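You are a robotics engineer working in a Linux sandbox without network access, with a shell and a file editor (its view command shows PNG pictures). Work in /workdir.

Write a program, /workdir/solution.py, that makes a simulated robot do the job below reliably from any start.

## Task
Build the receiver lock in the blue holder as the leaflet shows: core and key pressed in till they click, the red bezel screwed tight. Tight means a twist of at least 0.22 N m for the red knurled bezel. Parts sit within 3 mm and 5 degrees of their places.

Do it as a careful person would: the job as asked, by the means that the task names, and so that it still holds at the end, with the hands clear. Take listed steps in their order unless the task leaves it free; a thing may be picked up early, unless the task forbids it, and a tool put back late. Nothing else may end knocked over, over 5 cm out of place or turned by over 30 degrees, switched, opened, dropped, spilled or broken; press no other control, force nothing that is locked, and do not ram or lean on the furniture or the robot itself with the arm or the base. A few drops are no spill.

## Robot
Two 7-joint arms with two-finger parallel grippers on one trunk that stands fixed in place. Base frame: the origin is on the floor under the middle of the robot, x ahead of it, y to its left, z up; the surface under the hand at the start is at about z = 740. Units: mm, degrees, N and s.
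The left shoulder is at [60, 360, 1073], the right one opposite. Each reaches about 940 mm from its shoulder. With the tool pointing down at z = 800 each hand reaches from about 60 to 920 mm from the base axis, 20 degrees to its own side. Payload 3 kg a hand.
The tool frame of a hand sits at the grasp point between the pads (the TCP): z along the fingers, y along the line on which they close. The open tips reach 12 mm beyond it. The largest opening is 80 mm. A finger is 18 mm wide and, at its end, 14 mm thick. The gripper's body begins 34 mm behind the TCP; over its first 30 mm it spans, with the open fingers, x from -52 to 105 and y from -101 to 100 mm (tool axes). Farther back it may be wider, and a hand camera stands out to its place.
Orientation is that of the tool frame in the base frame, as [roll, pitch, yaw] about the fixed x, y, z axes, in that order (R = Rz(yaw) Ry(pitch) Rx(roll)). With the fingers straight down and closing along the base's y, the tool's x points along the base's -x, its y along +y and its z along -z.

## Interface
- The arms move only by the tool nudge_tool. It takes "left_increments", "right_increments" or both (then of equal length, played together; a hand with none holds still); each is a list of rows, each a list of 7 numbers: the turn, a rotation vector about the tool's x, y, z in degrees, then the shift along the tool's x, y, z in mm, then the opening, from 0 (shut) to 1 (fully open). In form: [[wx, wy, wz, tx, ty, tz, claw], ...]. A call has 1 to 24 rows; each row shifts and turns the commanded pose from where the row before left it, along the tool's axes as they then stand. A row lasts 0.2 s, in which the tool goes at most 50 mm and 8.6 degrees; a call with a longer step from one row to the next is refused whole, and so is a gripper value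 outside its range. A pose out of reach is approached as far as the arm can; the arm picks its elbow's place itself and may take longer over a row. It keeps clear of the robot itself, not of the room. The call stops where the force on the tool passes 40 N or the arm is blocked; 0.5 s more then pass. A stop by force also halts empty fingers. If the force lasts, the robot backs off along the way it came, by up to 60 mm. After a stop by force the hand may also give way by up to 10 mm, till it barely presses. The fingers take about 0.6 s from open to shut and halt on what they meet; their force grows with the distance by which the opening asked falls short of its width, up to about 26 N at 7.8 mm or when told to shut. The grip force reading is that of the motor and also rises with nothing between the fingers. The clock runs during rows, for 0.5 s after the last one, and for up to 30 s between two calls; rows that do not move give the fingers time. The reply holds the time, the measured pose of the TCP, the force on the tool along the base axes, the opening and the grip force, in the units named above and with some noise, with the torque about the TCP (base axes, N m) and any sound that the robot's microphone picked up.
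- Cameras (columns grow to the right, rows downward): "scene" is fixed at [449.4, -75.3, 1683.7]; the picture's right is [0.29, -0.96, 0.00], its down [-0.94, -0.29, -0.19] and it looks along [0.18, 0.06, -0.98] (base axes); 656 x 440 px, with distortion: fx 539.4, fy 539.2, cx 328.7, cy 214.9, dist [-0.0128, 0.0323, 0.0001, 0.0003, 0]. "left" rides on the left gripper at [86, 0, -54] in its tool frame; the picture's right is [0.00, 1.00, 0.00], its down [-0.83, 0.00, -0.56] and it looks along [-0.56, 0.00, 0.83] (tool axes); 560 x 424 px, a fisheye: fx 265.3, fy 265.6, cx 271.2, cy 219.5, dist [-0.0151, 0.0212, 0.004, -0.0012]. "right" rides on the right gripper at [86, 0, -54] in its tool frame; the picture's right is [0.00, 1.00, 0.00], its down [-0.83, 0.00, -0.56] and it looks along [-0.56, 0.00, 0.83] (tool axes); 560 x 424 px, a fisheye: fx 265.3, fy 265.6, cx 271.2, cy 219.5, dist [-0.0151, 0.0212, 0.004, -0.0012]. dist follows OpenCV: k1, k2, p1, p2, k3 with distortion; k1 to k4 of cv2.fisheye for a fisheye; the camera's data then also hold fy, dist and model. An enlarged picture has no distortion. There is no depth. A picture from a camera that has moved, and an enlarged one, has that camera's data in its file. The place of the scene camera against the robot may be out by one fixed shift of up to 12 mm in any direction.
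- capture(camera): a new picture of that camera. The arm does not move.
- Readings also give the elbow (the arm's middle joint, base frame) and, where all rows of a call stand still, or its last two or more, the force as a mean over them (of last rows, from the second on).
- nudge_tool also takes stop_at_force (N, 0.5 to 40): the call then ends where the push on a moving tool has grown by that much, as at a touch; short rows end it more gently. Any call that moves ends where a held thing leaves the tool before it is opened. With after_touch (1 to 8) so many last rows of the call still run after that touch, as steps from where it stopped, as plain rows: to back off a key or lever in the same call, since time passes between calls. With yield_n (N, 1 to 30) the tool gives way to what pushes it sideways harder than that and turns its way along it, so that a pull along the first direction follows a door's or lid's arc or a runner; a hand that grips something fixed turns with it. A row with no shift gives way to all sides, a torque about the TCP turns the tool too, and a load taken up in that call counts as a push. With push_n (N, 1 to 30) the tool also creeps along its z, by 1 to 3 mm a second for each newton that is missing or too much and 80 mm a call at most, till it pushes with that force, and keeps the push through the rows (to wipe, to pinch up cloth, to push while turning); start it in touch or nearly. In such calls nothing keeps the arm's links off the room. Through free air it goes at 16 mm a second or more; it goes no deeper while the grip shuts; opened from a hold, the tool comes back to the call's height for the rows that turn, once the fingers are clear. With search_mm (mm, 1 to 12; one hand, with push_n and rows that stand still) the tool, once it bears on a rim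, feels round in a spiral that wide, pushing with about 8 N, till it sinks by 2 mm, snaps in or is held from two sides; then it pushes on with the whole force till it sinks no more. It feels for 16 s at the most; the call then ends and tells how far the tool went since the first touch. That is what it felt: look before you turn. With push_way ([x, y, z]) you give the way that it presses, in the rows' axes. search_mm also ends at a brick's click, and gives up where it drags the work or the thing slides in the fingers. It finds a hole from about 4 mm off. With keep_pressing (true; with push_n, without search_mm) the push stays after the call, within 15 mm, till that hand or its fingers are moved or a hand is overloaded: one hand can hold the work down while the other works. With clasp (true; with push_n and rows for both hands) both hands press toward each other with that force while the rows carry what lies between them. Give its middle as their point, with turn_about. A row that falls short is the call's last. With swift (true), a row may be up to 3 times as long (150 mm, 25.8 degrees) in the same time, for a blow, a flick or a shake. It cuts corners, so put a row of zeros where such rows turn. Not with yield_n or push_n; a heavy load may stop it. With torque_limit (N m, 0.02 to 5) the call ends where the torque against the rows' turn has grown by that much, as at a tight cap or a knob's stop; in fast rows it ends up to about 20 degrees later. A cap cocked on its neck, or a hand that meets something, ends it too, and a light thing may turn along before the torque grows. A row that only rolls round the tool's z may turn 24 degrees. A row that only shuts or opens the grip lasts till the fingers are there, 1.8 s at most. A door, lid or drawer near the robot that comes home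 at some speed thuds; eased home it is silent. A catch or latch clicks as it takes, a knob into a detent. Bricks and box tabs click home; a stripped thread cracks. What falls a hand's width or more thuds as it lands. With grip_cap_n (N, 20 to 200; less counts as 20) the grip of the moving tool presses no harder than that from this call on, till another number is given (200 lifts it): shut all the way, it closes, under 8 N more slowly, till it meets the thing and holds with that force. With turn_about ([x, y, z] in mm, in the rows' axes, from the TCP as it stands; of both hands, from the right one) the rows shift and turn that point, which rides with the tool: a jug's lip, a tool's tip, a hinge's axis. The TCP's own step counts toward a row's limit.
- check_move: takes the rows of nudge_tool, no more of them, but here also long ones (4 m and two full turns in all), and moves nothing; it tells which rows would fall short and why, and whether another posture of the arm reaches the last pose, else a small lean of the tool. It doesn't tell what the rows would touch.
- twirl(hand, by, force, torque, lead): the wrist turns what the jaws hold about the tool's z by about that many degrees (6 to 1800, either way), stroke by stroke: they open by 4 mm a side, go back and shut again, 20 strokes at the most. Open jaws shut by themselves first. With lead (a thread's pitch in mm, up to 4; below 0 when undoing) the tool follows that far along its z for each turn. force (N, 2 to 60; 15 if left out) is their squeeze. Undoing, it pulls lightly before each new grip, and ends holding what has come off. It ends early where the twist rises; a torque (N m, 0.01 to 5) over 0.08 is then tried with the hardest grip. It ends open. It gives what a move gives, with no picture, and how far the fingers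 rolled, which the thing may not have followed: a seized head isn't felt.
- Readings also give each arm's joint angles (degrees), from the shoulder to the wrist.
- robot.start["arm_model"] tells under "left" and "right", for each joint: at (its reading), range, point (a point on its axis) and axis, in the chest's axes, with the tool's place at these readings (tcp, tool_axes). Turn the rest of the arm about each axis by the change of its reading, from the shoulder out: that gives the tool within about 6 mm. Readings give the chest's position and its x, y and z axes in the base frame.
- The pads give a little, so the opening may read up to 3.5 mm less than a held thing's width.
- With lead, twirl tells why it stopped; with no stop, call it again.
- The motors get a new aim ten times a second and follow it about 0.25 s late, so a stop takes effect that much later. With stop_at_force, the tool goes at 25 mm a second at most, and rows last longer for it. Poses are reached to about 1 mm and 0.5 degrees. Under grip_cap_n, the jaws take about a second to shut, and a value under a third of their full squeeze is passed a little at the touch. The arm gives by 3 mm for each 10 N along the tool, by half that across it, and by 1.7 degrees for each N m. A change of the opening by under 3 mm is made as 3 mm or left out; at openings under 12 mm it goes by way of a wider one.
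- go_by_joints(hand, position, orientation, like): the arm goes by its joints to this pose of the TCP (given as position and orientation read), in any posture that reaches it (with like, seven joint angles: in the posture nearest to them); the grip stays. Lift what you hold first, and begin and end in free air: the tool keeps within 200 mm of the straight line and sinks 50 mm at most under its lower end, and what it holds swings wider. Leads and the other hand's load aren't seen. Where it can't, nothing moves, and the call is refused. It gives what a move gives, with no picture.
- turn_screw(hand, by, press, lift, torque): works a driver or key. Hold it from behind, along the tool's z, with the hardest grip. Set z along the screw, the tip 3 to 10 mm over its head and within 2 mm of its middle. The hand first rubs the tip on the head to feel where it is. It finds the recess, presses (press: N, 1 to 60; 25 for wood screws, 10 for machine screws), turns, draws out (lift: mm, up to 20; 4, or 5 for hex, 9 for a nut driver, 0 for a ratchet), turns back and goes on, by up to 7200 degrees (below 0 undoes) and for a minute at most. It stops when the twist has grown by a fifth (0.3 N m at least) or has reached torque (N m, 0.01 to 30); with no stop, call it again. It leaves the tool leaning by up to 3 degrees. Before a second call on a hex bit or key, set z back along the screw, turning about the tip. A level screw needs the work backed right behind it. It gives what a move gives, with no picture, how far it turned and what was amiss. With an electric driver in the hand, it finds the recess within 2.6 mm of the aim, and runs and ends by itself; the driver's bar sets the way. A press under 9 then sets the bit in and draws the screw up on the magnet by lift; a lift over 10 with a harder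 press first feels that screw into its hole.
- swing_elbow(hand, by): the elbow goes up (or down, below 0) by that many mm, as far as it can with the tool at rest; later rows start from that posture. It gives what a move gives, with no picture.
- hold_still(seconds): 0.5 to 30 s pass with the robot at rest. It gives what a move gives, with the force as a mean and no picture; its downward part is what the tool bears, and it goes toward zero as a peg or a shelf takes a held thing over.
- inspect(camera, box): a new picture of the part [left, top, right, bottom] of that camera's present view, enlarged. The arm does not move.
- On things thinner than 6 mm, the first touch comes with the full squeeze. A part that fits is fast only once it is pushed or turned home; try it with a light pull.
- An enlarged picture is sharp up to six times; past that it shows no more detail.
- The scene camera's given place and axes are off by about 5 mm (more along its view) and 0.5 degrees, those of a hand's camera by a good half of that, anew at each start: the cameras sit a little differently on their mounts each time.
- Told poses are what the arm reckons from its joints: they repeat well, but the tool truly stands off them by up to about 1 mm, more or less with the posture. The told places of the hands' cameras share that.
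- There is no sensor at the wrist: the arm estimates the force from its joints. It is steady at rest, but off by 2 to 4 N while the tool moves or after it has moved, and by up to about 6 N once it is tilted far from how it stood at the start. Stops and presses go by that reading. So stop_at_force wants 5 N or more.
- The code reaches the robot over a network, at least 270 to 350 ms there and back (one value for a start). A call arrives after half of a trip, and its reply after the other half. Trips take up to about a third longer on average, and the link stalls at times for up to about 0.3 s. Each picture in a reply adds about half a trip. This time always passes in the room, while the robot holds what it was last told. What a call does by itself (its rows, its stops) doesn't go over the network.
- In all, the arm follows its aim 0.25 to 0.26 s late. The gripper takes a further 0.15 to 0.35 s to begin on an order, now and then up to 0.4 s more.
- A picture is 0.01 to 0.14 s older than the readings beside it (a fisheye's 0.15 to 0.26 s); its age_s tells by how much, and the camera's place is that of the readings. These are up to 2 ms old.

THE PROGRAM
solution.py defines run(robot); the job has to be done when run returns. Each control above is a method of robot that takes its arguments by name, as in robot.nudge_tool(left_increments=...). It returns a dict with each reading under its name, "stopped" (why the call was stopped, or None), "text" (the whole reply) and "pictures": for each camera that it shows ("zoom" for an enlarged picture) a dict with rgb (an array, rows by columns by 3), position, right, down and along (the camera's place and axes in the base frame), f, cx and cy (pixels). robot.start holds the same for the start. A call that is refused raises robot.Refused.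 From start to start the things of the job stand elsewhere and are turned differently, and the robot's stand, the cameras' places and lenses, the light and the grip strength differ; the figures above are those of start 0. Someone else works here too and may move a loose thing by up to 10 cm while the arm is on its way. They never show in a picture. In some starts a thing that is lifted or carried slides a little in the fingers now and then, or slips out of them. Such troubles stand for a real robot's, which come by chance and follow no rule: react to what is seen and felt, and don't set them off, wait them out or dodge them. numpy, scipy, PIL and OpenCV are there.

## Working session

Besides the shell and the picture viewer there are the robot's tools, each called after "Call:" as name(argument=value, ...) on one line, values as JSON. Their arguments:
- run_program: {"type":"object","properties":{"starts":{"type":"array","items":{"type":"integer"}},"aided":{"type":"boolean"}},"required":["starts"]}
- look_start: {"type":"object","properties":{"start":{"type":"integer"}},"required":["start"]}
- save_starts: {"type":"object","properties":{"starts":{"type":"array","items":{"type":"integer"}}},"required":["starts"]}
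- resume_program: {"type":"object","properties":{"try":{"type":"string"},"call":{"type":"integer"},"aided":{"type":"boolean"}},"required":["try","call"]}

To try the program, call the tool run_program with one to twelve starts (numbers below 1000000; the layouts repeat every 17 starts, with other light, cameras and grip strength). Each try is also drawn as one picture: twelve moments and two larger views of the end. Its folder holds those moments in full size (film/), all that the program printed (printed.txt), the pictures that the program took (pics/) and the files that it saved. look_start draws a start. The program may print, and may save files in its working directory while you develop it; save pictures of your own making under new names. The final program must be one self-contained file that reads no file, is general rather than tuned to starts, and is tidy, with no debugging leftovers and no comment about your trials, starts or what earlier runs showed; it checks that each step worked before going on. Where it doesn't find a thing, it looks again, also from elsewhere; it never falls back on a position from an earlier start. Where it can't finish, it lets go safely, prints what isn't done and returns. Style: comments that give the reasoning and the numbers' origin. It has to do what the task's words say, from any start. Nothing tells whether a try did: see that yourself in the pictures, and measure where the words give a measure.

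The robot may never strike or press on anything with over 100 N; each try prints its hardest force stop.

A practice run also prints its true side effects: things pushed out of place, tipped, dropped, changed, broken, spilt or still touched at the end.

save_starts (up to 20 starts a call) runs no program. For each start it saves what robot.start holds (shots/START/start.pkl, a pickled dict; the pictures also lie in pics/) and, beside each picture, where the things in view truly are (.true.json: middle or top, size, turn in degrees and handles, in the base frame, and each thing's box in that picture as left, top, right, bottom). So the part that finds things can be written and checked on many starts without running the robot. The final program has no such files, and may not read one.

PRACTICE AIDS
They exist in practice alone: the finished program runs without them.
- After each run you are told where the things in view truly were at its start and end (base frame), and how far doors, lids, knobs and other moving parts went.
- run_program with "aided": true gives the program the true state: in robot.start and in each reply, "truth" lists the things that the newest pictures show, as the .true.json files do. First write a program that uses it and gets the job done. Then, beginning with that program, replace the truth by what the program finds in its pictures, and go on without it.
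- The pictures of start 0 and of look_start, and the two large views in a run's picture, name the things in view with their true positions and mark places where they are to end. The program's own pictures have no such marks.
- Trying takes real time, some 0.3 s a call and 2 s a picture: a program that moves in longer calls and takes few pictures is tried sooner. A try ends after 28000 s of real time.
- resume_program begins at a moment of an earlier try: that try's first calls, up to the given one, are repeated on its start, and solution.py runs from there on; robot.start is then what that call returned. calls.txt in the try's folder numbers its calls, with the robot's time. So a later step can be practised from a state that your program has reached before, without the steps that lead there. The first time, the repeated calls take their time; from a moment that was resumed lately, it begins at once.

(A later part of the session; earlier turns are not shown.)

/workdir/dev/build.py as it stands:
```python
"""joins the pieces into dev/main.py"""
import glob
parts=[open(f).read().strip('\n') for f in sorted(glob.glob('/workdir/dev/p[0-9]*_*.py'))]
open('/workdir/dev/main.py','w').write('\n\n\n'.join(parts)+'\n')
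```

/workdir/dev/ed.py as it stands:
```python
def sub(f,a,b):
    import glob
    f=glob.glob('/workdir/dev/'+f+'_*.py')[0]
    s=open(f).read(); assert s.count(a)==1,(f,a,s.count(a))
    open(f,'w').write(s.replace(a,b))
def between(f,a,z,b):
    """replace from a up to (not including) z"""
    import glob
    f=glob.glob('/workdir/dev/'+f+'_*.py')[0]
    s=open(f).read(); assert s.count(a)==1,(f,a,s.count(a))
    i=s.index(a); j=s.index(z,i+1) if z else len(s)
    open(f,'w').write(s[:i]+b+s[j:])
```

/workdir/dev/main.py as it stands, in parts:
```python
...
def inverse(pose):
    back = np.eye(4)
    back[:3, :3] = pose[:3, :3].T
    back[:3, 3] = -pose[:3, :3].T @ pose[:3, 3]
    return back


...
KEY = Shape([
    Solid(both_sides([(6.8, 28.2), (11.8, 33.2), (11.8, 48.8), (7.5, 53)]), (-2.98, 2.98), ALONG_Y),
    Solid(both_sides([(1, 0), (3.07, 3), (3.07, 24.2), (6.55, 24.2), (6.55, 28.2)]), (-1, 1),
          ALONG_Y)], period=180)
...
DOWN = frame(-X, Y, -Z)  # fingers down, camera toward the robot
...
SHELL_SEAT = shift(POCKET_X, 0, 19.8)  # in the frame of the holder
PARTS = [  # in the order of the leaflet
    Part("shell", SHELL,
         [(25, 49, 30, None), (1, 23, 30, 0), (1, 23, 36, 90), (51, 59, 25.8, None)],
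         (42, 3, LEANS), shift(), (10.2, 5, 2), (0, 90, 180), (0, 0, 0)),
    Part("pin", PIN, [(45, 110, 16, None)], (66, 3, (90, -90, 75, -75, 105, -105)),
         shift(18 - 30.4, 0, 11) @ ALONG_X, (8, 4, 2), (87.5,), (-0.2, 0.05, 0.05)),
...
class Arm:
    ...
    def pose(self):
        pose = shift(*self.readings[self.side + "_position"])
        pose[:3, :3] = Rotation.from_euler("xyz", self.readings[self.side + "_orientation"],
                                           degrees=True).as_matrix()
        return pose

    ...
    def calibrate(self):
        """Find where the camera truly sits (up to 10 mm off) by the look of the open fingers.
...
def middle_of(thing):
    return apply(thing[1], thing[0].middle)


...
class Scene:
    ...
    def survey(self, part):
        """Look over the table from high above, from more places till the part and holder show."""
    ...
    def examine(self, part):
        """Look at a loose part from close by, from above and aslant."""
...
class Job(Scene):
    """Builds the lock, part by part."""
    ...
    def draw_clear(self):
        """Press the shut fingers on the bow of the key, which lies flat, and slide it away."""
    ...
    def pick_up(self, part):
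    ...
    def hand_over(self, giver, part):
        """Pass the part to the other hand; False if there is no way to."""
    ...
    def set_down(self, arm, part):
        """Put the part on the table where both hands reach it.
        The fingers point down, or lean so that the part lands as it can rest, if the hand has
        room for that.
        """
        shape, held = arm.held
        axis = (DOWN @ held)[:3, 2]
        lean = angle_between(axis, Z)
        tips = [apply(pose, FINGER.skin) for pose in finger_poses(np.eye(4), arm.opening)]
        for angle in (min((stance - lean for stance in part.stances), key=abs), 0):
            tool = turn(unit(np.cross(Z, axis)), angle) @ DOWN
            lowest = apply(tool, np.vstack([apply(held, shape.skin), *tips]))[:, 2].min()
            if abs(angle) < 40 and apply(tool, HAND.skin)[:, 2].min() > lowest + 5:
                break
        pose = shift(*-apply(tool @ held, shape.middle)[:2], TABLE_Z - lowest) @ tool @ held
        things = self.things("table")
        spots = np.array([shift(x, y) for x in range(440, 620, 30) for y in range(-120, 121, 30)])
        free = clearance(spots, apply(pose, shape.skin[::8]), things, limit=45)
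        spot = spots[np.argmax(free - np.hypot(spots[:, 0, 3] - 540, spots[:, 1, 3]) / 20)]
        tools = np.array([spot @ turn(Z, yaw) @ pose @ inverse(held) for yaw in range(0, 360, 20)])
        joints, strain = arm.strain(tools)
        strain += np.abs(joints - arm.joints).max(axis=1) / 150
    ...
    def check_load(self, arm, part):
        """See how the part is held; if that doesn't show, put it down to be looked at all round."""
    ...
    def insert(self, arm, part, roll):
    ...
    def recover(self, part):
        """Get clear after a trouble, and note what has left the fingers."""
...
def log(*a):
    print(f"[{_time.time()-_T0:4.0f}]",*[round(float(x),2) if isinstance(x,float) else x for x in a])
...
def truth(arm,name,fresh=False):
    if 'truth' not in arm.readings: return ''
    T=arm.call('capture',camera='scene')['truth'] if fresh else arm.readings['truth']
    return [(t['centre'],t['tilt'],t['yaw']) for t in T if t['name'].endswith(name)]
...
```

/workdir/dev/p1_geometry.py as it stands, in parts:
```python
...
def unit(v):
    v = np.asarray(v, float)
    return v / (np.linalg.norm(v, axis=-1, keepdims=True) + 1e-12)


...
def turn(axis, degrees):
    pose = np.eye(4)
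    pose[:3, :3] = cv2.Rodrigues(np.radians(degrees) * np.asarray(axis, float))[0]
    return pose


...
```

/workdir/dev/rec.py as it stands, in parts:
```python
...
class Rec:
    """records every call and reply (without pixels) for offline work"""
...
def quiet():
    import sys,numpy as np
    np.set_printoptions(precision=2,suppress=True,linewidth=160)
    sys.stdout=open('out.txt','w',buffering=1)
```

View /workdir/runs/031_start72/film.png

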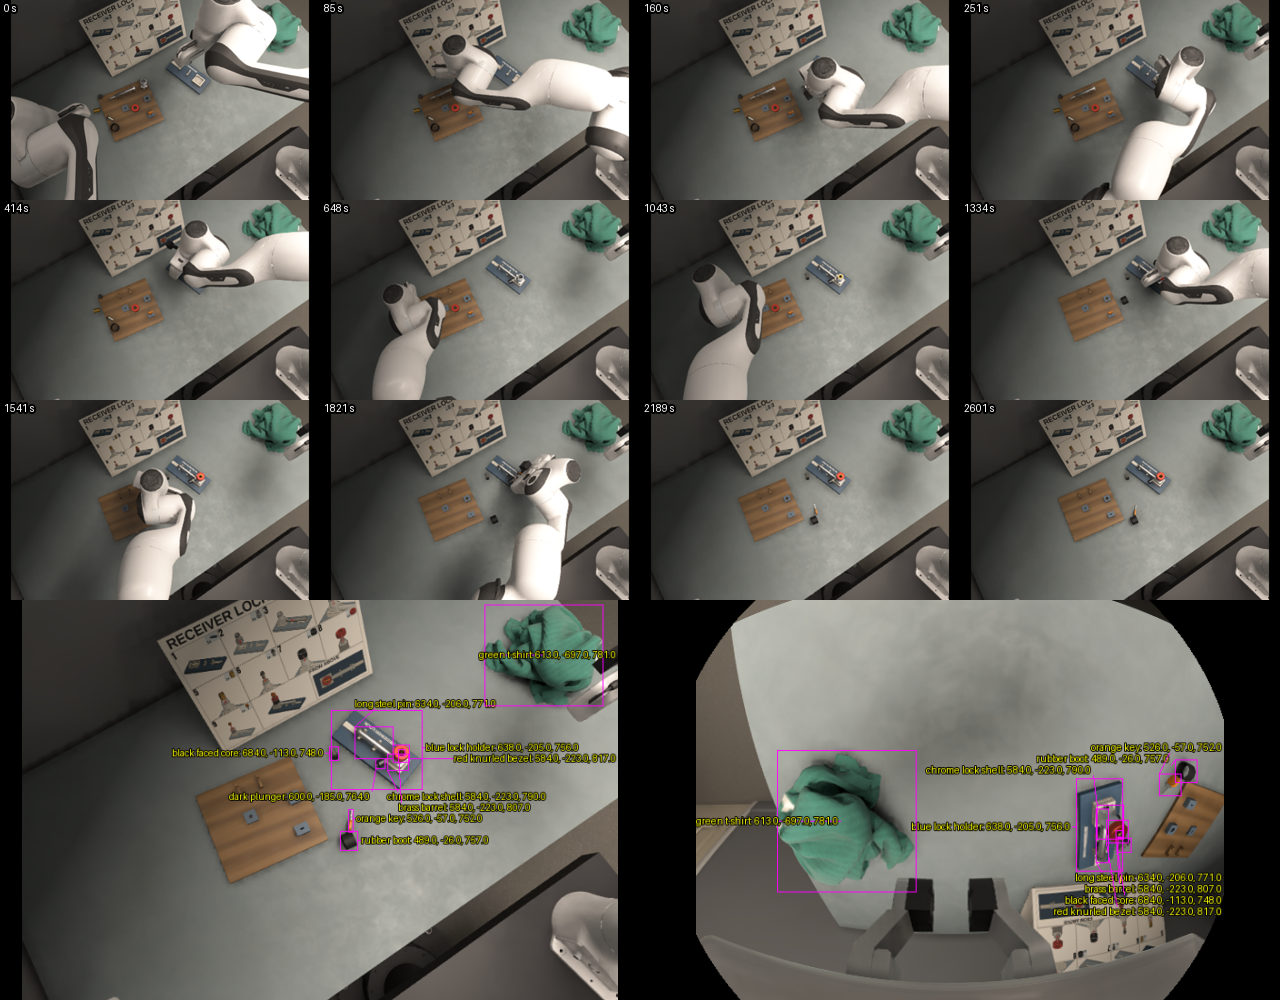

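```bash
cd /workdir; grep -v -E "swung|    s|hint|fixtures|\] at |holder|\] lock|found|near" runs/031_start72/out.txt | cut -c1-170 | head -90
```

```text
[1155] ===== key 1445.8
[1163] truly [([620.0, -23.0, 747.0], 99, 36.0)]
[1168] examined key 0.2 [564.21  46.75 789.71] [-0.16  0.03  0.99]
key: the key isn't where it was
[1172] TROUBLE [([620.0, -23.0, 747.0], 99, 36.0)]
[1223] truly [([620.0, -23.0, 747.0], 99, 36.0)]
[1226] examined key 0.5 [620.39 -22.68 748.12] [ 0.59 -0.8  -0.14]
[1226] advance [115.39 193.01 -53.05] 98.13
[1228] pick key left 2.47 28.6 [ 0.    8.46 39.92] [-0.   -0.94  0.34]
[1236] aim 0.59 0.59 180.36 [ 0.14 -0.31  0.07] [ 1.15 -0.75  0.22]
[1240] aim 0.6 0.61 169.35 [-0.08 -0.17 -0.33] [-0.04 -0.06  0.  ]
[1247] closed 0 22.8 45.4 [-3.   0.1  0.9]
[1251] held 0.55 0.29 [ 0.23 -0.15 -0.57] [0.4  0.3  0.48] 22.8 45.4
[1251] seating inf 110.53
[1251] meet [540.   0. 850.] [ 0.   -0.94 -0.34] 1.84 [-0.59  0.58 -0.56]
[1261] held 0.52 0.31 [ 0.25 -0.02 -0.03] [-0.4  -0.05 -0.74] 22.8 45.1
[1271] aim 0.69 0.69 86.28 [-0.5  -0.9   0.38] [-1.12 -1.06  0.3 ]
[1276] aim 0.69 0.7 55.58 [-0.58  0.44  1.14] [ 1.94  0.98 -0.34]
[1287] closed 0 5.9 44.9 [ 1.7  2.7 -0.1]
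[1301] held 0.64 0.64 [ 1.46 -0.   -0.55] [ 0.37  0.92 -0.48] 5.9 45.2
[1301] seating 0.23 0.84
[1307] held 0.72 0.72 [ 0.52 -0.07 -0.17] [-0.04 -1.67  0.68] 5.9 44.9
[1319] held 0.76 0.7 [ 0.37  0.03 -0.39] [-0.01  0.17 -0.09] 5.9 45.3
[1332] lined up [-0.5   0.25  2.54] [-0.18  0.37 -0.1 ] [-0.9 -0.6 -1.1]
[1337] lowered 4 [ 0.19 -0.5   4.36] [-0.5 -0.2 -0.7]
[1337] press 856.5 [-0.5 -0.2 -0.7] 0
[1339] press 854.5 [ 0.8 -0.4 -2.4] 0
[1341] press 853.3 [ 0.3 -1.1 -0.8] 0
[1343] press 851.8 [-0.5 -1.6 -0.7] 0
[1345] press 849.7 [-0.1 -1.6 -1.5] 0
[1347] press 848.8 [ 0.4 -1.1 -1.1] 0
[1349] press 847.3 [-0.3 -1.3 -1.1] 0
[1351] press 846.4 [ 0.1 -0.8 -1.9] 0
[1353] press 844.4 [-0.8 -1.5 -1.3] 0
[1356] press 843.6 [-1.3 -0.8  0.9] 0
[1361] press 843.4 [-1.6  0.   3.3] 0
[1365] press 843.4 [-3.9 -1.6  6.4] 0
[1370] press 843.3 [-2.5 -0.8  9.3] 0
[1374] press 843.3 [-4.5 -1.9 12.6] 0
[1379] press 843.3 [-5.6 -2.1 16.5] 0
[1383] press 843.2 [-6.3 -2.6 18.6] 0
[1388] pressed [ 1.59  0.1  -9.04] [-7.1 -2.7 20.9]
[1407] review 0.18 123.74 [ 0.01 -0.46  4.16] [-0.5  -0.05 -0.13] [0.15, 0.17, 0.18, 0.16, 0.1, 0.13, 0.11, 0.07, 0.09, 0.06, 0.05] [([584.0, -223.0, 823.0], 1, 17.0)]
key: the key doesn't show in the lock
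[1409] TROUBLE [([584.0, -223.0, 823.0], 1, 17.0)]
[1414] truly [([584.0, -223.0, 823.0], 1, 17.0)]
[1416] examined key 0.4 [ 584.46 -222.63  825.52] [ 0.01 -0.02  1.  ]
[1417] advance [-0.66 -0.1  -7.81] 0.91
[1417] pick key right 0.06 15.8 [ 0.  0. 47.] [ 0.  0. -1.]
[1422] aim 0.69 0.69 81.79 [-1.58 -1.27  0.57] [-1.17 -2.22  1.76]
[1425] aim 0.69 0.74 76.07 [ 1.2   0.72 -1.26] [-0.08  0.72 -0.08]
[1434] closed 0 5.2 45.1 [ 1.3 -0.6  0.2]
[1439] held 0.58 0.52 [ 0.38  0.04 -0.09] [ 0.42 -1.22 -0.59] 5.2 45.3
[1439] seating 0.01 1.16
[1443] held 0.56 0.52 [-0.21  0.08  0.14] [-0.42 -0.37  0.18] 5.2 45.0
[1455] held 0.58 0.54 [ 0.12  0.02 -0.14] [ 0.56 -0.23 -0.86] 5.2 44.5
[1466] lined up [1.1  0.35 1.4 ] [ 0.32 -0.34 -0.03] [-0.8 -1.9 -0.9]
[1470] lowered 4 [-0.38 -0.11  5.11] [-0.1  0.4 -0.4]
[1470] press 859.1 [-0.1  0.4 -0.4] 0
[1471] press 857.7 [ 0.5  1.6 -0.5] 0
[1473] press 856.9 [ 0.   0.3 -0.9] 0
[1474] press 854.4 [ 2.2  0.1 -1.1] 0
[1476] press 853.8 [ 1.2 -1.2 -1.2] 0
[1477] press 852.0 [ 0.  -0.9 -1. ] 0
[1479] press 851.1 [-0.4 -0.8 -0.3] 0
[1480] press 848.9 [-0.6 -1.6 -1. ] 0
[1481] press 847.6 [-0.7 -0.3 -0.3] 0
[1483] press 846.4 [-0.3 -1.9 -2.2] 0
[1485] press 846.0 [-0.3 -1.8  0.1] 0
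[1488] press 846.0 [-1.2 -2.1  2.4] 0
[1492] press 845.9 [-2.2 -1.6  6.5] 0
[1495] press 845.9 [-2.8 -3.3  8.2] 0
[1498] press 845.9 [-3.5 -3.1 12.4] 0
[1501] press 846.0 [-4.5 -3.9 14.7] 0
[1505] pressed [ 0.22 -0.21 -7.99] [-5.2 -3.9 16.7]
[1517] review 0.18 124.21 [ 0.   -0.02 -2.85] [ 0.15 -0.92 -2.72] [0.17, 0.08, 0.01, 0.01, 0.01, 0.07, 0.07, 0.07, 0.05, 0.05, 0.05] [([584.0, -223.0, 823.0], 5, 16.0)]
key: the key doesn't show in the lock
[1519] TROUBLE [([584.0, -223.0, 823.0], 5, 16.0)]
[1523] truly [([584.0, -223.0, 823.0], 5, 16.0)]
[1526] examined key 0.33 [ 594.42 -220.01  837.8 ] [-0.93 -0.23  0.3 ]
[1526] advance [35.01 -1.71 23.14] 72.64
[1526] pick key left 4.34 15.8 [ 1.5 -0.  46.6] [-0.5   0.   -0.87]
[1535] aim 0.38 0.34 154.66 [-2.21 -0.5  -1.65] [-0.77 -1.02  1.31]
[1538] aim 0.36 0.37 157.19 [1.94 0.54 0.13] [-0.69 -0.93  0.67]
[1547] closed 0 5.2 45.4 [-3.9 -0.5 -1.6]
[1552] held 0.39 0.39 [-0.36  0.1  -0.5 ] [ 0.77 -1.1  -2.22] 5.2 45.4
[1552] seating 1.99 28.92
[1556] HALVED
[1566] held 0.27 0.31 [ 0.3  -0.05  0.09] [ 0.47 -0.54 -2.45] 5.2 45.4
[1579] held 0.33 0.39 [ 0.37 -0.1  -0.81] [-0.17  2.08  3.08] 5.2 45.2
```

```bash
cd /workdir
cat > dev/x6.py <<'E'
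"""flat key: drag, blade grip, hand-over"""
import main,traceback
from main import *
from rec import Rec,quiet
def go(robot):
    quiet(); robot=Rec(robot)
    try:
        job=Job(robot); key=PARTS[-1]; zones=list(key.zones)
        job.home=lambda part: job.world['holder'][1]@SHELL_SEAT@part.seat
        for a in job.arms: a.calibrate()
        def look():
            for k in range(4):
                try:
                    if k or 'key' not in job.world: job.survey(key)
                    return job.examine(key)
                except Trouble as t: print('T',t); job.recover(key)
        def carrier(): return next((a for a in job.arms if a.held),None)
        look(); job.pick_up(key)
        for trial in range(3):
            try:
                if carrier(): job.set_down(carrier(),key)
                look()
                if trial<2 and abs(job.world['key'][1][2,1])>.9:
                    log('BEFORE',truth(job.arms[0],'key',True)); job.draw_clear(); log('AFTER',truth(job.arms[0],'key',True)); look()
                key.zones=[zones[0],zones[2]] if trial<2 else zones
                job.pick_up(key); a=carrier(); job.check_load(a,key)
                log('LIFTED',truth(a,'key',True),middle_of((KEY,a.pose@a.held[1])))
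                log('HANDED',job.hand_over(a,key)); a=carrier(); job.check_load(a,key)
                log('NOW',a.side,inverse(a.held[1])[:3,3],inverse(a.held[1])[:3,2],truth(a,'key',True))
            except Trouble as t: print('T',t); job.recover(key)
    except Exception: print(traceback.format_exc())
E
cat > solution.py <<'E'
import sys; sys.path.insert(0,'/workdir/dev')
from x6 import go
def run(robot):
    go(robot)
E
```

```text
(no output)
```

Call:
run_program(starts=[1,2,3,4], aided=true)

```text
start 1: the program ran to its end; ended at 349 s after 169 calls; force stops 0; side effects: shell key is still touched; picture: runs/032_start1/film.png
truly, at the start (base frame, mm): blue lock holder middle [700.0, -174.0, 756.0], turned 11.0 degrees; chrome lock shell middle [687.0, 294.0, 775.0], turned -112.0 degrees; long steel pin middle [789.0, 170.0, 765.0], turned 8.0 degrees; dark plunger middle [731.0, 300.0, 750.0], turned 9.0 degrees; brass barrel middle [743.0, 44.0, 762.0], turned -165.0 degrees; rubber boot middle [689.0, 217.0, 762.0], turned 47.0 degrees; black faced core middle [748.0, 191.0, 758.0], turned -103.0 degrees; red knurled bezel middle [636.0, 145.0, 756.0], turned -177.0 degrees; orange key middle [658.0, 73.0, 775.0], turned -84.0 degrees; receiver parts board middle [713.0, 154.0, 752.0], turned -84.0 degrees; green t-shirt middle [663.0, -647.0, 781.0], its own corners (two of the hem, then the upper outer ends) [[794.0, -648.0, 743.0], [647.0, -671.0, 742.0], [759.0, -542.0, 741.0], [748.0, -714.0, 741.0]], the middle of its top edge [532.0, -621.0, 748.0], 13% lying open
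truly, at the end (base frame, mm): blue lock holder middle [700.0, -174.0, 756.0], turned 11.0 degrees; chrome lock shell middle [687.0, 294.0, 775.0], turned -112.0 degrees; long steel pin middle [789.0, 170.0, 765.0], turned 8.0 degrees; dark plunger middle [731.0, 300.0, 750.0], turned 9.0 degrees; brass barrel middle [743.0, 44.0, 762.0], turned -165.0 degrees; rubber boot middle [689.0, 217.0, 762.0], turned 47.0 degrees; black faced core middle [748.0, 191.0, 758.0], turned -103.0 degrees; red knurled bezel middle [636.0, 145.0, 756.0], turned -177.0 degrees; orange key middle [544.0, 16.0, 844.0], turned -11.0 degrees; receiver parts board middle [713.0, 154.0, 752.0], turned -84.0 degrees; green t-shirt middle [663.0, -647.0, 781.0], its own corners (two of the hem, then the upper outer ends) [[794.0, -648.0, 743.0], [647.0, -671.0, 742.0], [759.0, -542.0, 741.0], [748.0, -714.0, 741.0]], the middle of its top edge [532.0, -621.0, 748.0], 13% lying open; receiver lock leaflet middle [955.0, -63.0, 873.0], turned -92.0 degrees

start 2: the program ran to its end; ended at 384 s after 139 calls; force stops 0; side effects: none; picture: runs/032_start2/film.png
truly, at the start (base frame, mm): blue lock holder middle [740.0, -118.0, 756.0], turned 90.0 degrees; chrome lock shell middle [624.0, 258.0, 779.0], turned 102.0 degrees; long steel pin middle [793.0, 262.0, 765.0], turned 2.0 degrees; dark plunger middle [854.0, 203.0, 750.0], turned 88.0 degrees; brass barrel middle [856.0, 287.0, 750.0], turned 3.0 degrees; rubber boot middle [662.0, 384.0, 759.0], turned 111.0 degrees; black faced core middle [630.0, 128.0, 754.0], turned -73.0 degrees; red knurled bezel middle [777.0, 380.0, 755.0], turned 125.0 degrees; orange key middle [651.0, 180.0, 775.0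], turned -90.0 degrees; receiver parts board middle [715.0, 255.0, 752.0], turned -90.0 degrees
truly, at the end (base frame, mm): blue lock holder middle [740.0, -118.0, 756.0], turned 90.0 degrees; chrome lock shell middle [624.0, 258.0, 779.0], turned 102.0 degrees; long steel pin middle [793.0, 262.0, 765.0], turned 1.0 degrees; dark plunger middle [854.0, 203.0, 750.0], turned 88.0 degrees; brass barrel middle [856.0, 287.0, 750.0], turned 3.0 degrees; rubber boot middle [662.0, 384.0, 759.0], turned 111.0 degrees; black faced core middle [630.0, 128.0, 754.0], turned -73.0 degrees; red knurled bezel middle [777.0, 380.0, 755.0], turned 125.0 degrees; orange key middle [527.0, 20.0, 743.0], turned -80.0 degrees; receiver parts board middle [715.0, 255.0, 752.0], turned -90.0 degrees; receiver lock leaflet middle [968.0, 38.0, 873.0], turned -89.0 degrees

start 3: the program ran to its end; ended at 562 s after 265 calls; force stops 0; side effects: shell key is still touched; picture: runs/032_start3/film.png
truly, at the start (base frame, mm): blue lock holder middle [663.0, -221.0, 756.0], turned -53.0 degrees; chrome lock shell middle [637.0, 139.0, 779.0], turned 113.0 degrees; long steel pin middle [728.0, 64.0, 765.0], turned 3.0 degrees; dark plunger middle [629.0, 59.0, 759.0], turned -110.0 degrees; brass barrel middle [787.0, 50.0, 750.0], turned -95.0 degrees; rubber boot middle [583.0, 121.0, 762.0], turned -88.0 degrees; black faced core middle [652.0, -103.0, 748.0], turned 111.0 degrees; red knurled bezel middle [733.0, 183.0, 755.0], turned -44.0 degrees; orange key middle [590.0, -24.0, 775.0], turned -88.0 degrees; receiver parts board middle [651.0, 54.0, 752.0], turned -88.0 degrees
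truly, at the end (base frame, mm): blue lock holder middle [663.0, -221.0, 756.0], turned -53.0 degrees; chrome lock shell middle [637.0, 139.0, 779.0], turned 113.0 degrees; long steel pin middle [728.0, 64.0, 765.0], turned 3.0 degrees; dark plunger middle [629.0, 59.0, 759.0], turned -110.0 degrees; brass barrel middle [787.0, 50.0, 750.0], turned -95.0 degrees; rubber boot middle [583.0, 121.0, 762.0], turned -88.0 degrees; black faced core middle [652.0, -103.0, 748.0], turned 111.0 degrees; red knurled bezel middle [733.0, 183.0, 755.0], turned -44.0 degrees; orange key middle [535.0, 4.0, 844.0], turned 163.0 degrees; receiver parts board middle [651.0, 54.0, 752.0], turned -88.0 degrees; receiver lock leaflet middle [905.0, -111.0, 873.0], turned -90.0 degrees; green t-shirt middle [613.0, -747.0, 781.0], its own corners (two of the hem, then the upper outer ends) [[744.0, -748.0, 743.0], [597.0, -771.0, 742.0], [710.0, -642.0, 741.0], [698.0, -813.0, 741.0]], the middle of its top edge [483.0, -721.0, 748.0], 13% lying open

start 4: the program ran to its end; ended at 541 s after 273 calls; force stops 0; side effects: shell key is still touched; picture: runs/032_start4/film.png
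truly, at the start (base frame, mm): blue lock holder middle [638.0, -205.0, 756.0], turned 18.0 degrees; chrome lock shell middle [704.0, 1.0, 779.0], turned 153.0 degrees; long steel pin middle [720.0, 109.0, 765.0], turned -5.0 degrees; dark plunger middle [763.0, 200.0, 759.0], turned -24.0 degrees; brass barrel middle [717.0, 246.0, 750.0], turned 162.0 degrees; rubber boot middle [603.0, 214.0, 762.0], turned -159.0 degrees; black faced core middle [650.0, 212.0, 758.0], turned -151.0 degrees; red knurled bezel middle [631.0, 92.0, 756.0], turned 123.0 degrees; orange key middle [569.0, 48.0, 775.0], turned -98.0 degrees; receiver parts board middle [642.0, 113.0, 752.0], turned -98.0 degrees; receiver lock leaflet middle [913.0, -105.0, 873.0], turned -92.0 degrees
truly, at the end (base frame, mm): blue lock holder middle [638.0, -205.0, 756.0], turned 18.0 degrees; chrome lock shell middle [704.0, 1.0, 779.0], turned 153.0 degrees; long steel pin middle [720.0, 109.0, 765.0], turned -5.0 degrees; dark plunger middle [763.0, 200.0, 759.0], turned -24.0 degrees; brass barrel middle [717.0, 246.0, 750.0], turned 162.0 degrees; rubber boot middle [603.0, 214.0, 762.0], turned -159.0 degrees; black faced core middle [650.0, 212.0, 758.0], turned -151.0 degrees; red knurled bezel middle [631.0, 92.0, 756.0], turned 123.0 degrees; orange key middle [545.0, 16.0, 852.0], turned -14.0 degrees; receiver parts board middle [642.0, 113.0, 752.0], turned -98.0 degrees; green t-shirt middle [613.0, -697.0, 781.0], its own corners (two of the hem, then the upper outer ends) [[744.0, -698.0, 743.0], [597.0, -721.0, 742.0], [710.0, -592.0, 741.0], [698.0, -763.0, 741.0]], the middle of its top edge [483.0, -671.0, 748.0], 13% lying open; receiver lock leaflet middle [913.0, -105.0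, 873.0], turned -92.0 degrees
```

```bash
cd /workdir; for k in 1 2 3 4; do echo "== $k"; grep -E "BEFORE|AFTER|drawn|pick|closed|LIFTED|HANDED|NOW|^T |Trace|Error|set down|at grip|examined|call " runs/032_start$k/out.txt | cut -c1-170; done
```

```text
== 1
[ 184] examined key 0.51 [658.22  73.21 774.91] [0.05 0.02 1.  ]
[ 184] pick key right 0.07 15.8 [ 0.  0. 47.] [ 0.  0. -1.]
[ 204] at grip [ 1.04 -0.17 -0.46] [0.8 1.8 0.4]
[ 206] closed 0 5.3 41.2 [0.9 1.8 0.3]
[ 208] set down key [530.21  -0.96 787.46] [-0.  0. -1.] 0
[ 217] call nudge_tool right 109.3 None stopped in row 6 (right hand): the force on the tool changed by as much as was asked; the commanded pose now l
[ 227] examined key 0.02 [534.43  -1.43 767.9 ] [-0.05  0.    1.  ]
T the key isn't where it was
[ 271] examined key 0.57 [ 577.85 -139.86  744.87] [-0.1   1.    0.01]
[ 273] BEFORE [([579.0, -139.0, 743.0], 90, 6.0)]
[ 283] drawn [-22.35  -0.08  -4.87] [-25.   0.   0.] [4.7 0.1 8. ]
[ 287] AFTER [([555.0, -138.0, 743.0], 90, 6.0)]
[ 297] examined key 0.56 [ 554.99 -139.27  744.4 ] [-0.1   1.    0.01]
[ 298] pick key right 2.41 11.1 [ 0.    9.   12.36] [-0.   -1.   -0.01]
[ 311] at grip [-0.34  0.17 -0.14] [ 2.2  0.3 -0.6]
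[ 312] closed 0 5.7 41.1 [-0.2  0.1 -0.2]
[ 317] LIFTED [([555.0, -139.0, 773.0], 90, 6.0)] [ 554.97 -139.77  773.55]
[ 340] at grip [ 1.   -0.14  0.06] [-0.9 -1.2 -0.2]
[ 342] closed 0 5.3 41.1 [-2.1 -2.1  0.1]
[ 351] HANDED True
[ 354] NOW left [ 0.69  0.03 46.95] [-0.03 -0.   -1.  ] [([540.0, 18.0, 844.0], 73, 8.0)]
[ 354] set down key [530.05   0.15 786.98] [-0.  0. -1.] 0
[ 360] call go_by_joints left 246.5 None stopped (left hand): the held thing left the tool; the commanded pose is now the measured one
T stopped (left hand): the held thing left the tool; the commanded pose is now the measured one
[ 405] examined key 0.6 [502.26 -34.52 744.36] [-0.53  0.85 -0.01]
[ 410] pick key right 2.56 11.1 [ 0.    9.   14.44] [-0.   -1.    0.01]
[ 426] at grip [-0.06 -0.55 -0.72] [ 0.   1.7 -0.1]
[ 427] closed 0 5.7 41.2 [ 0.7  0.9 -0.3]
[ 431] LIFTED [([502.0, -33.0, 774.0], 90, 33.0)] [501.24 -31.88 772.72]
[ 456] at grip [0.02 0.34 0.5 ] [-2.2  0.6  1.1]
[ 457] closed 0 5.9 41.1 [-2.1  0.5  1.6]
[ 465] HANDED True
[ 468] NOW left [-0.76  0.06 45.96] [ 0.15 -0.   -0.99] [([544.0, 16.0, 844.0], 71, -11.0)]
== 2
[ 175] examined key 0.58 [651.42 179.22 775.36] [0.05 0.01 1.  ]
[ 175] pick key right 0.7 15.8 [ 0.52 -0.   46.95] [-0.17  0.   -0.98]
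[ 195] at grip [ 0.27 -0.34 -0.4 ] [0.6 1.9 1.8]
[ 197] closed 0 5.4 29.4 [-0.4  2.   2.3]
[ 201] set down key [532.2    1.79 786.89] [ 0. -0. -1.] 0
[ 213] call nudge_tool right 111.9 None stopped in row 9 (right hand): the force on the tool changed by as much as was asked; the commanded pose now l
[ 230] examined key 0.01 [546.33  15.35 764.06] [-0.65  0.04  0.76]
T the key isn't where it was
[ 277] examined key 0.6 [621.    76.66 752.87] [-0.76 -0.65 -0.02]
[ 287] examined core 0.61 [631.02 128.28 754.93] [-0.23  0.73  0.65]
[ 336] pick key left 0.7 15.8 [ 3.   -0.   33.58] [-1.    0.    0.02]
[ 368] at grip [ 0.39 -0.74  0.61] [ 0.4  0.  -0.9]
[ 369] closed 0 6.1 29.0 [ 0.4 -0.2 -0.8]
[ 375] LIFTED [([619.0, 76.0, 767.0], 90, 131.0)] [618.57  75.57 766.8 ]
[ 375] HANDED False
[ 378] NOW left [17.18  0.06 32.88] [-1.   -0.01  0.03] [([619.0, 76.0, 767.0], 90, 131.0)]
[ 378] set down key [524.03  -2.26 768.99] [-0.02 -0.01 -1.  ] -1.48
[ 386] call nudge_tool left 241.6 None stopped in row 7 (left hand): the force on the tool changed by as much as was asked; the commanded pose now li
[ 395] examined key 0.59 [530.46   1.81 752.75] [-0.94 -0.35  0.01]
[ 445] pick key right 0.61 15.8 [ 3.   -0.   33.67] [-1.    0.   -0.01]
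[ 477] at grip [ 0.05 -0.3   0.25] [0.5 1.5 1.6]
[ 479] closed 0 6.1 29.3 [1.4 1.1 1.1]
[ 484] LIFTED [([531.0, 1.0, 782.0], 90, 113.0)] [530.25   0.72 781.91]
[ 484] HANDED False
[ 487] NOW right [ 2.07  0.02 34.8 ] [-1.   -0.    0.01] [([531.0, 1.0, 782.0], 90, 113.0)]
[ 487] set down key [522.22  -2.87 753.87] [-0.01 -0.   -1.  ] -0.39
[ 497] call nudge_tool right 320.3 None stopped in row 9 (right hand): the force on the tool changed by as much as was asked; the commanded pose now l
[ 508] examined key 0.6 [531.02  -0.21 750.63] [-0.94 -0.35  0.  ]
[ 546] pick key right 0.73 15.8 [ 6.   -0.   33.64] [-1.  0. -0.]
[ 574] at grip [ 0.46  0.2  -0.01] [ 0.4 -0.6  1. ]
[ 575] closed 0 6.1 29.0 [ 0.2 -0.4  1.4]
[ 578] call nudge_tool right 383.3 None stopped in row 8 (right hand): the held thing left the tool; the commanded pose is now the measured one
T stopped in row 8 (right hand): the held thing left the tool; the commanded pose is now the measured one
== 3
[ 184] examined key 0.62 [590.27 -24.39 774.18] [0.05 0.01 1.  ]
[ 184] pick key left 0.05 15.8 [ 0.  0. 47.] [ 0.  0. -1.]
[ 204] at grip [-0.31 -0.04  0.06] [-0.2  1.1  2.4]
[ 206] closed 0 6.0 36.0 [-0.1  1.   2.4]
[ 208] set down key [469.98  -0.38 786.95] [ 0.  0. -1.] 0
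[ 230] examined key 0.09 [503.31  10.15 767.14] [-0.76  0.01  0.65]
T the key isn't where it was
[ 341] examined key 0.55 [361.5   30.21 744.12] [0.96 0.27 0.01]
[ 343] BEFORE [([362.0, 30.0, 743.0], 90, -75.0)]
[ 358] drawn [24.32  0.05 -4.97] [25.  0.  0.] [-2.3  0.3  5.3]
[ 363] AFTER [([386.0, 30.0, 743.0], 90, -75.0)]
[ 375] examined key 0.54 [384.04  29.83 744.81] [ 0.96  0.27 -0.  ]
[ 376] pick key left 1.93 11.1 [ 0.    9.   14.47] [-0. -1.  0.]
[ 389] at grip [-0.89  0.47  0.12] [-0.4  0.2  3.6]
[ 391] closed 0 5.8 35.9 [-0.1  0.7  3.3]
[ 396] LIFTED [([386.0, 30.0, 773.0], 90, -75.0)] [384.84  29.87 774.08]
[ 425] at grip [ 0.33 -0.42 -0.59] [-2.2 -1.   1. ]
[ 427] closed 0 5.2 36.2 [-2.3 -0.9  1.2]
[ 435] HANDED True
[ 438] NOW right [ 0.72  0.25 47.54] [-0.02 -0.01 -1.  ] [([548.0, -13.0, 845.0], 70, -150.0)]
[ 438] set down key [469.67   0.18 787.57] [-0. -0. -1.] 0
[ 469] examined key 0.54 [490.7   18.1  744.61] [ 0.86  0.5  -0.  ]
[ 471] BEFORE [([492.0, 19.0, 743.0], 90, -59.0)]
[ 484] drawn [-17.94  16.31  -5.55] [-19.15  16.07   0.  ] [ 1.7 -1.   6.2]
[ 489] AFTER [([474.0, 35.0, 743.0], 90, -59.0)]
[ 500] examined key 0.58 [472.24  34.4  744.89] [ 0.86  0.5  -0.01]
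[ 500] pick key left 1.82 11.1 [ 0.    9.   14.45] [-0.   -1.    0.01]
[ 513] at grip [-0.8  -0.18 -0.42] [0.4 0.  3.5]
[ 514] closed 0 5.8 36.1 [0.5 0.1 2.6]
[ 519] LIFTED [([474.0, 35.0, 773.0], 90, -60.0)] [473.32  35.24 773.4 ]
[ 548] at grip [0.02 0.09 0.82] [-2.7 -1.6  0.4]
[ 550] closed 0 6.0 36.1 [-2.5 -1.7  0.4]
[ 557] HANDED True
[ 560] NOW right [ 0.51 -0.06 45.76] [ 0.  0. -1.] [([543.0, -14.0, 845.0], 73, -169.0)]
[ 560] set down key [469.57   0.41 785.76] [ 0.  0. -1.] 0
[ 586] examined key 0.01 [458.3   11.49 766.51] [-0.35 -0.45  0.82]
T the key isn't where it was
[ 636] examined key 0.57 [542.42 -66.78 749.63] [-0.97 -0.02 -0.23]
[ 637] pick key right 2.51 28.6 [ 0.    5.83 33.59] [-0.   -0.97  0.23]
[ 653] at grip [ 0.01 -0.5  -0.59] [ 0.5  0.2 -0.1]
[ 655] closed 0 23.1 35.8 [0.6 0.4 0. ]
[ 660] LIFTED [([543.0, -66.0, 779.0], 103, -89.0)] [543.24 -66.57 780.  ]
[ 691] at grip [ 0.2   0.55 -0.15] [0.4 1.4 4.3]
[ 693] closed 0 5.2 35.6 [0.4 1.2 4.8]
[ 702] HANDED True
[ 705] NOW left [-0.36  0.04 47.53] [ 0.04 -0.   -1.  ] [([535.0, 4.0, 844.0], 51, 163.0)]
== 4
[ 172] examined key 0.55 [568.9   47.55 773.91] [ 0.06 -0.    1.  ]
[ 172] pick key right 0.04 15.8 [ 0.  0. 47.] [ 0.  0. -1.]
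[ 192] at grip [ 0.55 -0.14 -0.4 ] [-0.1  1.   2.8]
[ 194] closed 0 5.3 43.3 [-0.1  1.   2.9]
[ 196] set down key [529.68 -60.47 787.4 ] [-0. -0. -1.] 0
[ 213] examined key 0.04 [538.97 -48.65 774.5 ] [-0.43  0.17  0.89]
T the key isn't where it was
[ 267] examined key 0.58 [582.43  -3.59 750.74] [-0.65 -0.72 -0.23]
[ 269] BEFORE [([582.0, -5.0, 749.0], 102, 139.0)]
[ 281] drawn [ -4.36 -24.07  -6.14] [ -4.34 -24.62   0.  ] [-2.3  2.3  3.4]
[ 284] AFTER [([581.0, -12.0, 748.0], 101, 139.0)]
[ 291] examined key 0.61 [581.45 -11.34 749.46] [-0.65 -0.73 -0.2 ]
[ 291] pick key left 2.62 11.1 [ 0.    8.82 10.44] [-0.   -0.98  0.2 ]
[ 309] at grip [ 0.17  0.77 -1.47] [-0.6 -1.   5.3]
[ 315] closed 0 5.8 43.1 [-0.9  0.6  5.1]
[ 321] LIFTED [([581.0, -12.0, 777.0], 100, 139.0)] [581.38 -11.93 777.63]
[ 352] at grip [ 0.4   0.12 -0.19] [-0.5 -1.8 -1. ]
[ 354] closed 0 5.3 43.0 [-0.4 -1.3 -1.3]
[ 363] HANDED True
[ 366] NOW right [ 0.17  0.03 47.59] [ 0.01 -0.   -1.  ] [([549.0, -17.0, 856.0], 50, -164.0)]
[ 366] set down key [500.46 -30.15 787.6 ] [-0. -0. -1.] 0
[ 389] examined key 0.11 [525.24  -5.07 757.11] [ 0.35  0.41 -0.84]
T the key isn't where it was
[ 476] examined key 0.57 [403.81  34.07 744.17] [ 0.98 -0.2  -0.  ]
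[ 478] BEFORE [([405.0, 34.0, 743.0], 90, 79.0)]
[ 487] drawn [25.58 -0.8  -4.24] [25.  0.  0.] [-2.3  2.5  7.5]
[ 489] AFTER [([430.0, 34.0, 743.0], 90, 78.0)]
[ 494] examined key 0.57 [429.73  33.5  744.23] [ 0.98 -0.2   0.  ]
[ 495] pick key right 2.52 11.1 [-0.   -9.   12.28] [ 0.  1. -0.]
[ 510] at grip [ 0.94 -0.44 -0.44] [0.2 0.9 1. ]
[ 511] closed 0 5.8 42.7 [0.2 0.9 1. ]
[ 515] LIFTED [([430.0, 33.0, 773.0], 90, 78.0)] [430.2   33.18 773.63]
[ 542] at grip [-0.23  0.04 -0.07] [1.6 3.7 0.6]
[ 543] closed 0 6.0 43.3 [1.5 3.  1.2]
[ 553] HANDED True
[ 555] NOW left [ 1.83 -0.04 45.34] [-0.03  0.   -1.  ] [([550.0, 16.0, 851.0], 56, 149.0)]
[ 555] set down key [530.23 -61.26 785.41] [-0. -0. -1.] 0
[ 579] examined key 0.01 [519.46 -56.43 759.83] [-0.52  0.21  0.83]
T the key isn't where it was
[ 625] examined key 0.56 [ 534.78 -158.26  744.14] [-0.45  0.89 -0.  ]
[ 625] pick key right 2.5 11.1 [-0.   -9.   14.47] [0. 1. 0.]
[ 639] at grip [-0.33 -0.14 -0.08] [-1.4 -1.9  0.5]
[ 640] closed 0 5.8 43.5 [-0.9 -2.1 -0.2]
[ 644] LIFTED [([535.0, -159.0, 773.0], 90, 27.0)] [ 535.42 -159.53  774.07]
[ 670] at grip [0.5  0.32 0.18] [2.4 3.1 1.4]
[ 671] closed 0 6.0 43.2 [2.5 3.1 1.4]
[ 682] HANDED True
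[ 685] NOW left [ 0.93 -0.08 45.54] [-0.04  0.   -1.  ] [([545.0, 16.0, 852.0], 50, -14.0)]
```

```bash
cd /workdir/dev; python3 - <<'E'
from ed import *
sub('p8','''            tool = turn(unit(np.cross(Z, axis)), angle) @ DOWN
            lowest''','''            tool = turn(unit(np.cross(Z, axis)), angle) @ DOWN
            if shape is KEY and abs(held[1, 1]) > 0.7:  # it is to fall flat; on edge, it takes 14 degrees
                tool = tool @ turn(X, 18)
            lowest''')
sub('p8','''            if shape is KEY and abs(held[1, 1]) > 0.7:  # it is to fall flat; on edge, it takes 14 degrees
                tool = tool @ turn(X, 18)
''','''            if shape is KEY and abs(held[1, 1]) > 0.7:  # held by its faces, it is to fall flat
                tool = tool @ turn(X, 18)  # it would stay on its edge at up to 14 degrees
''')
E
python3 build.py; python3 strip.py ../solution.py; wc -l ../solution.py; cat p1_geometry.py | head -60
```

```text
2325 lines; long: [898, 1514]
2325 ../solution.py
import math
from contextlib import suppress
from functools import cache, cached_property
from itertools import product

import cv2
import numpy as np
from scipy.ndimage import map_coordinates
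from scipy.sparse import csr_matrix
from scipy.spatial.transform import Rotation

# ----------------------------------------------------------------------------
# Poses: 4 x 4 matrices, in mm and degrees
# ----------------------------------------------------------------------------

X, Y, Z = np.eye(3)


def unit(v):
    v = np.asarray(v, float)
    return v / (np.linalg.norm(v, axis=-1, keepdims=True) + 1e-12)


def shift(x=0.0, y=0.0, z=0.0):
    pose = np.eye(4)
    pose[:3, 3] = x, y, z
    return pose


def turn(axis, degrees):
    pose = np.eye(4)
    pose[:3, :3] = cv2.Rodrigues(np.radians(degrees) * np.asarray(axis, float))[0]
    return pose


def frame(x, y, z, origin=(0, 0, 0)):
    pose = np.eye(4)
    pose[:3] = np.stack([x, y, z, origin], axis=1)
    return pose


def inverse(pose):
    back = np.eye(4)
    back[:3, :3] = pose[:3, :3].T
    back[:3, 3] = -pose[:3, :3].T @ pose[:3, 3]
    return back


def apply(pose, points):
    return np.asarray(points, float) @ pose[:3, :3].T + pose[:3, 3]


def turn_of(pose):
    """The pose's rotation vector, in degrees."""
    return Rotation.from_matrix(pose[:3, :3]).as_rotvec(degrees=True)


def distance_between(a, b):
    """How far two poses are apart, in mm; a degree counts as one."""
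    step = inverse(a) @ b
```

```bash
cd /workdir/dev; sed -n '898p;1514p' ../solution.py; cat strip.py; head -30 ../solution.py
```

```text
    return about(apply(pose, part.shape.middle), turn(unit(np.cross(Z, pose[:3, 2])), change)) @ pose
                    cost = (max(0, 12 - length) / 5) ** 2 + abs(height - part.shape.middle[2]) / 30 \
"""writes the self-contained program (pieces p1..p8 without the logging) to the given file"""
import glob,re,sys,ast
parts=[open(f).read().strip('\n') for f in sorted(glob.glob('/workdir/dev/p[0-8]_*.py'))]
out=[l for l in '\n\n\n'.join(parts).split('\n') if not re.match(r'\s*((if|for) .*: )?(log|shot|dump|checkpoint)\(',l)]
text='\n'.join(out)+'\n'
tree=ast.parse(text)
assert not re.search(r'\b(log|shot|dump|checkpoint|truth)\(',text.replace('np.log(','').replace('math.log(',''))
open(sys.argv[1],'w').write(text)
print(len(out),'lines;','long:',[i+1 for i,l in enumerate(out) if len(l)>100])
# names that are stored but never read, functions never used
names=[n for n in ast.walk(tree) if isinstance(n,ast.Name)]
for f in ast.walk(tree):
    if isinstance(f,ast.FunctionDef):
        st={n.id for n in ast.walk(f) if isinstance(n,ast.Name) and isinstance(n.ctx,ast.Store)}|{a.arg for a in f.args.args}
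        ld={n.id for n in ast.walk(f) if isinstance(n,ast.Name) and isinstance(n.ctx,ast.Load)}
        if u:=[s for s in st-ld if not s.startswith('_') and s!='self']: print('unused in',f.name,u)
        if len(re.findall(r'\b'+f.name+r'\b',text))<2 and f.name not in('run','__init__'): print('never used',f.name)
for n in tree.body:
    if isinstance(n,ast.Assign):
        for t in ast.walk(n.targets[0]):
            if isinstance(t,ast.Name) and len(re.findall(r'\b'+t.id+r'\b',text))<2: print('never used',t.id)
import math
from contextlib import suppress
from functools import cache, cached_property
from itertools import product

import cv2
import numpy as np
from scipy.ndimage import map_coordinates
from scipy.sparse import csr_matrix
from scipy.spatial.transform import Rotation

# ----------------------------------------------------------------------------
# Poses: 4 x 4 matrices, in mm and degrees
# ----------------------------------------------------------------------------

X, Y, Z = np.eye(3)


def unit(v):
    v = np.asarray(v, float)
    return v / (np.linalg.norm(v, axis=-1, keepdims=True) + 1e-12)


def shift(x=0.0, y=0.0, z=0.0):
    pose = np.eye(4)
    pose[:3, 3] = x, y, z
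    return pose


def turn(axis, degrees):
```

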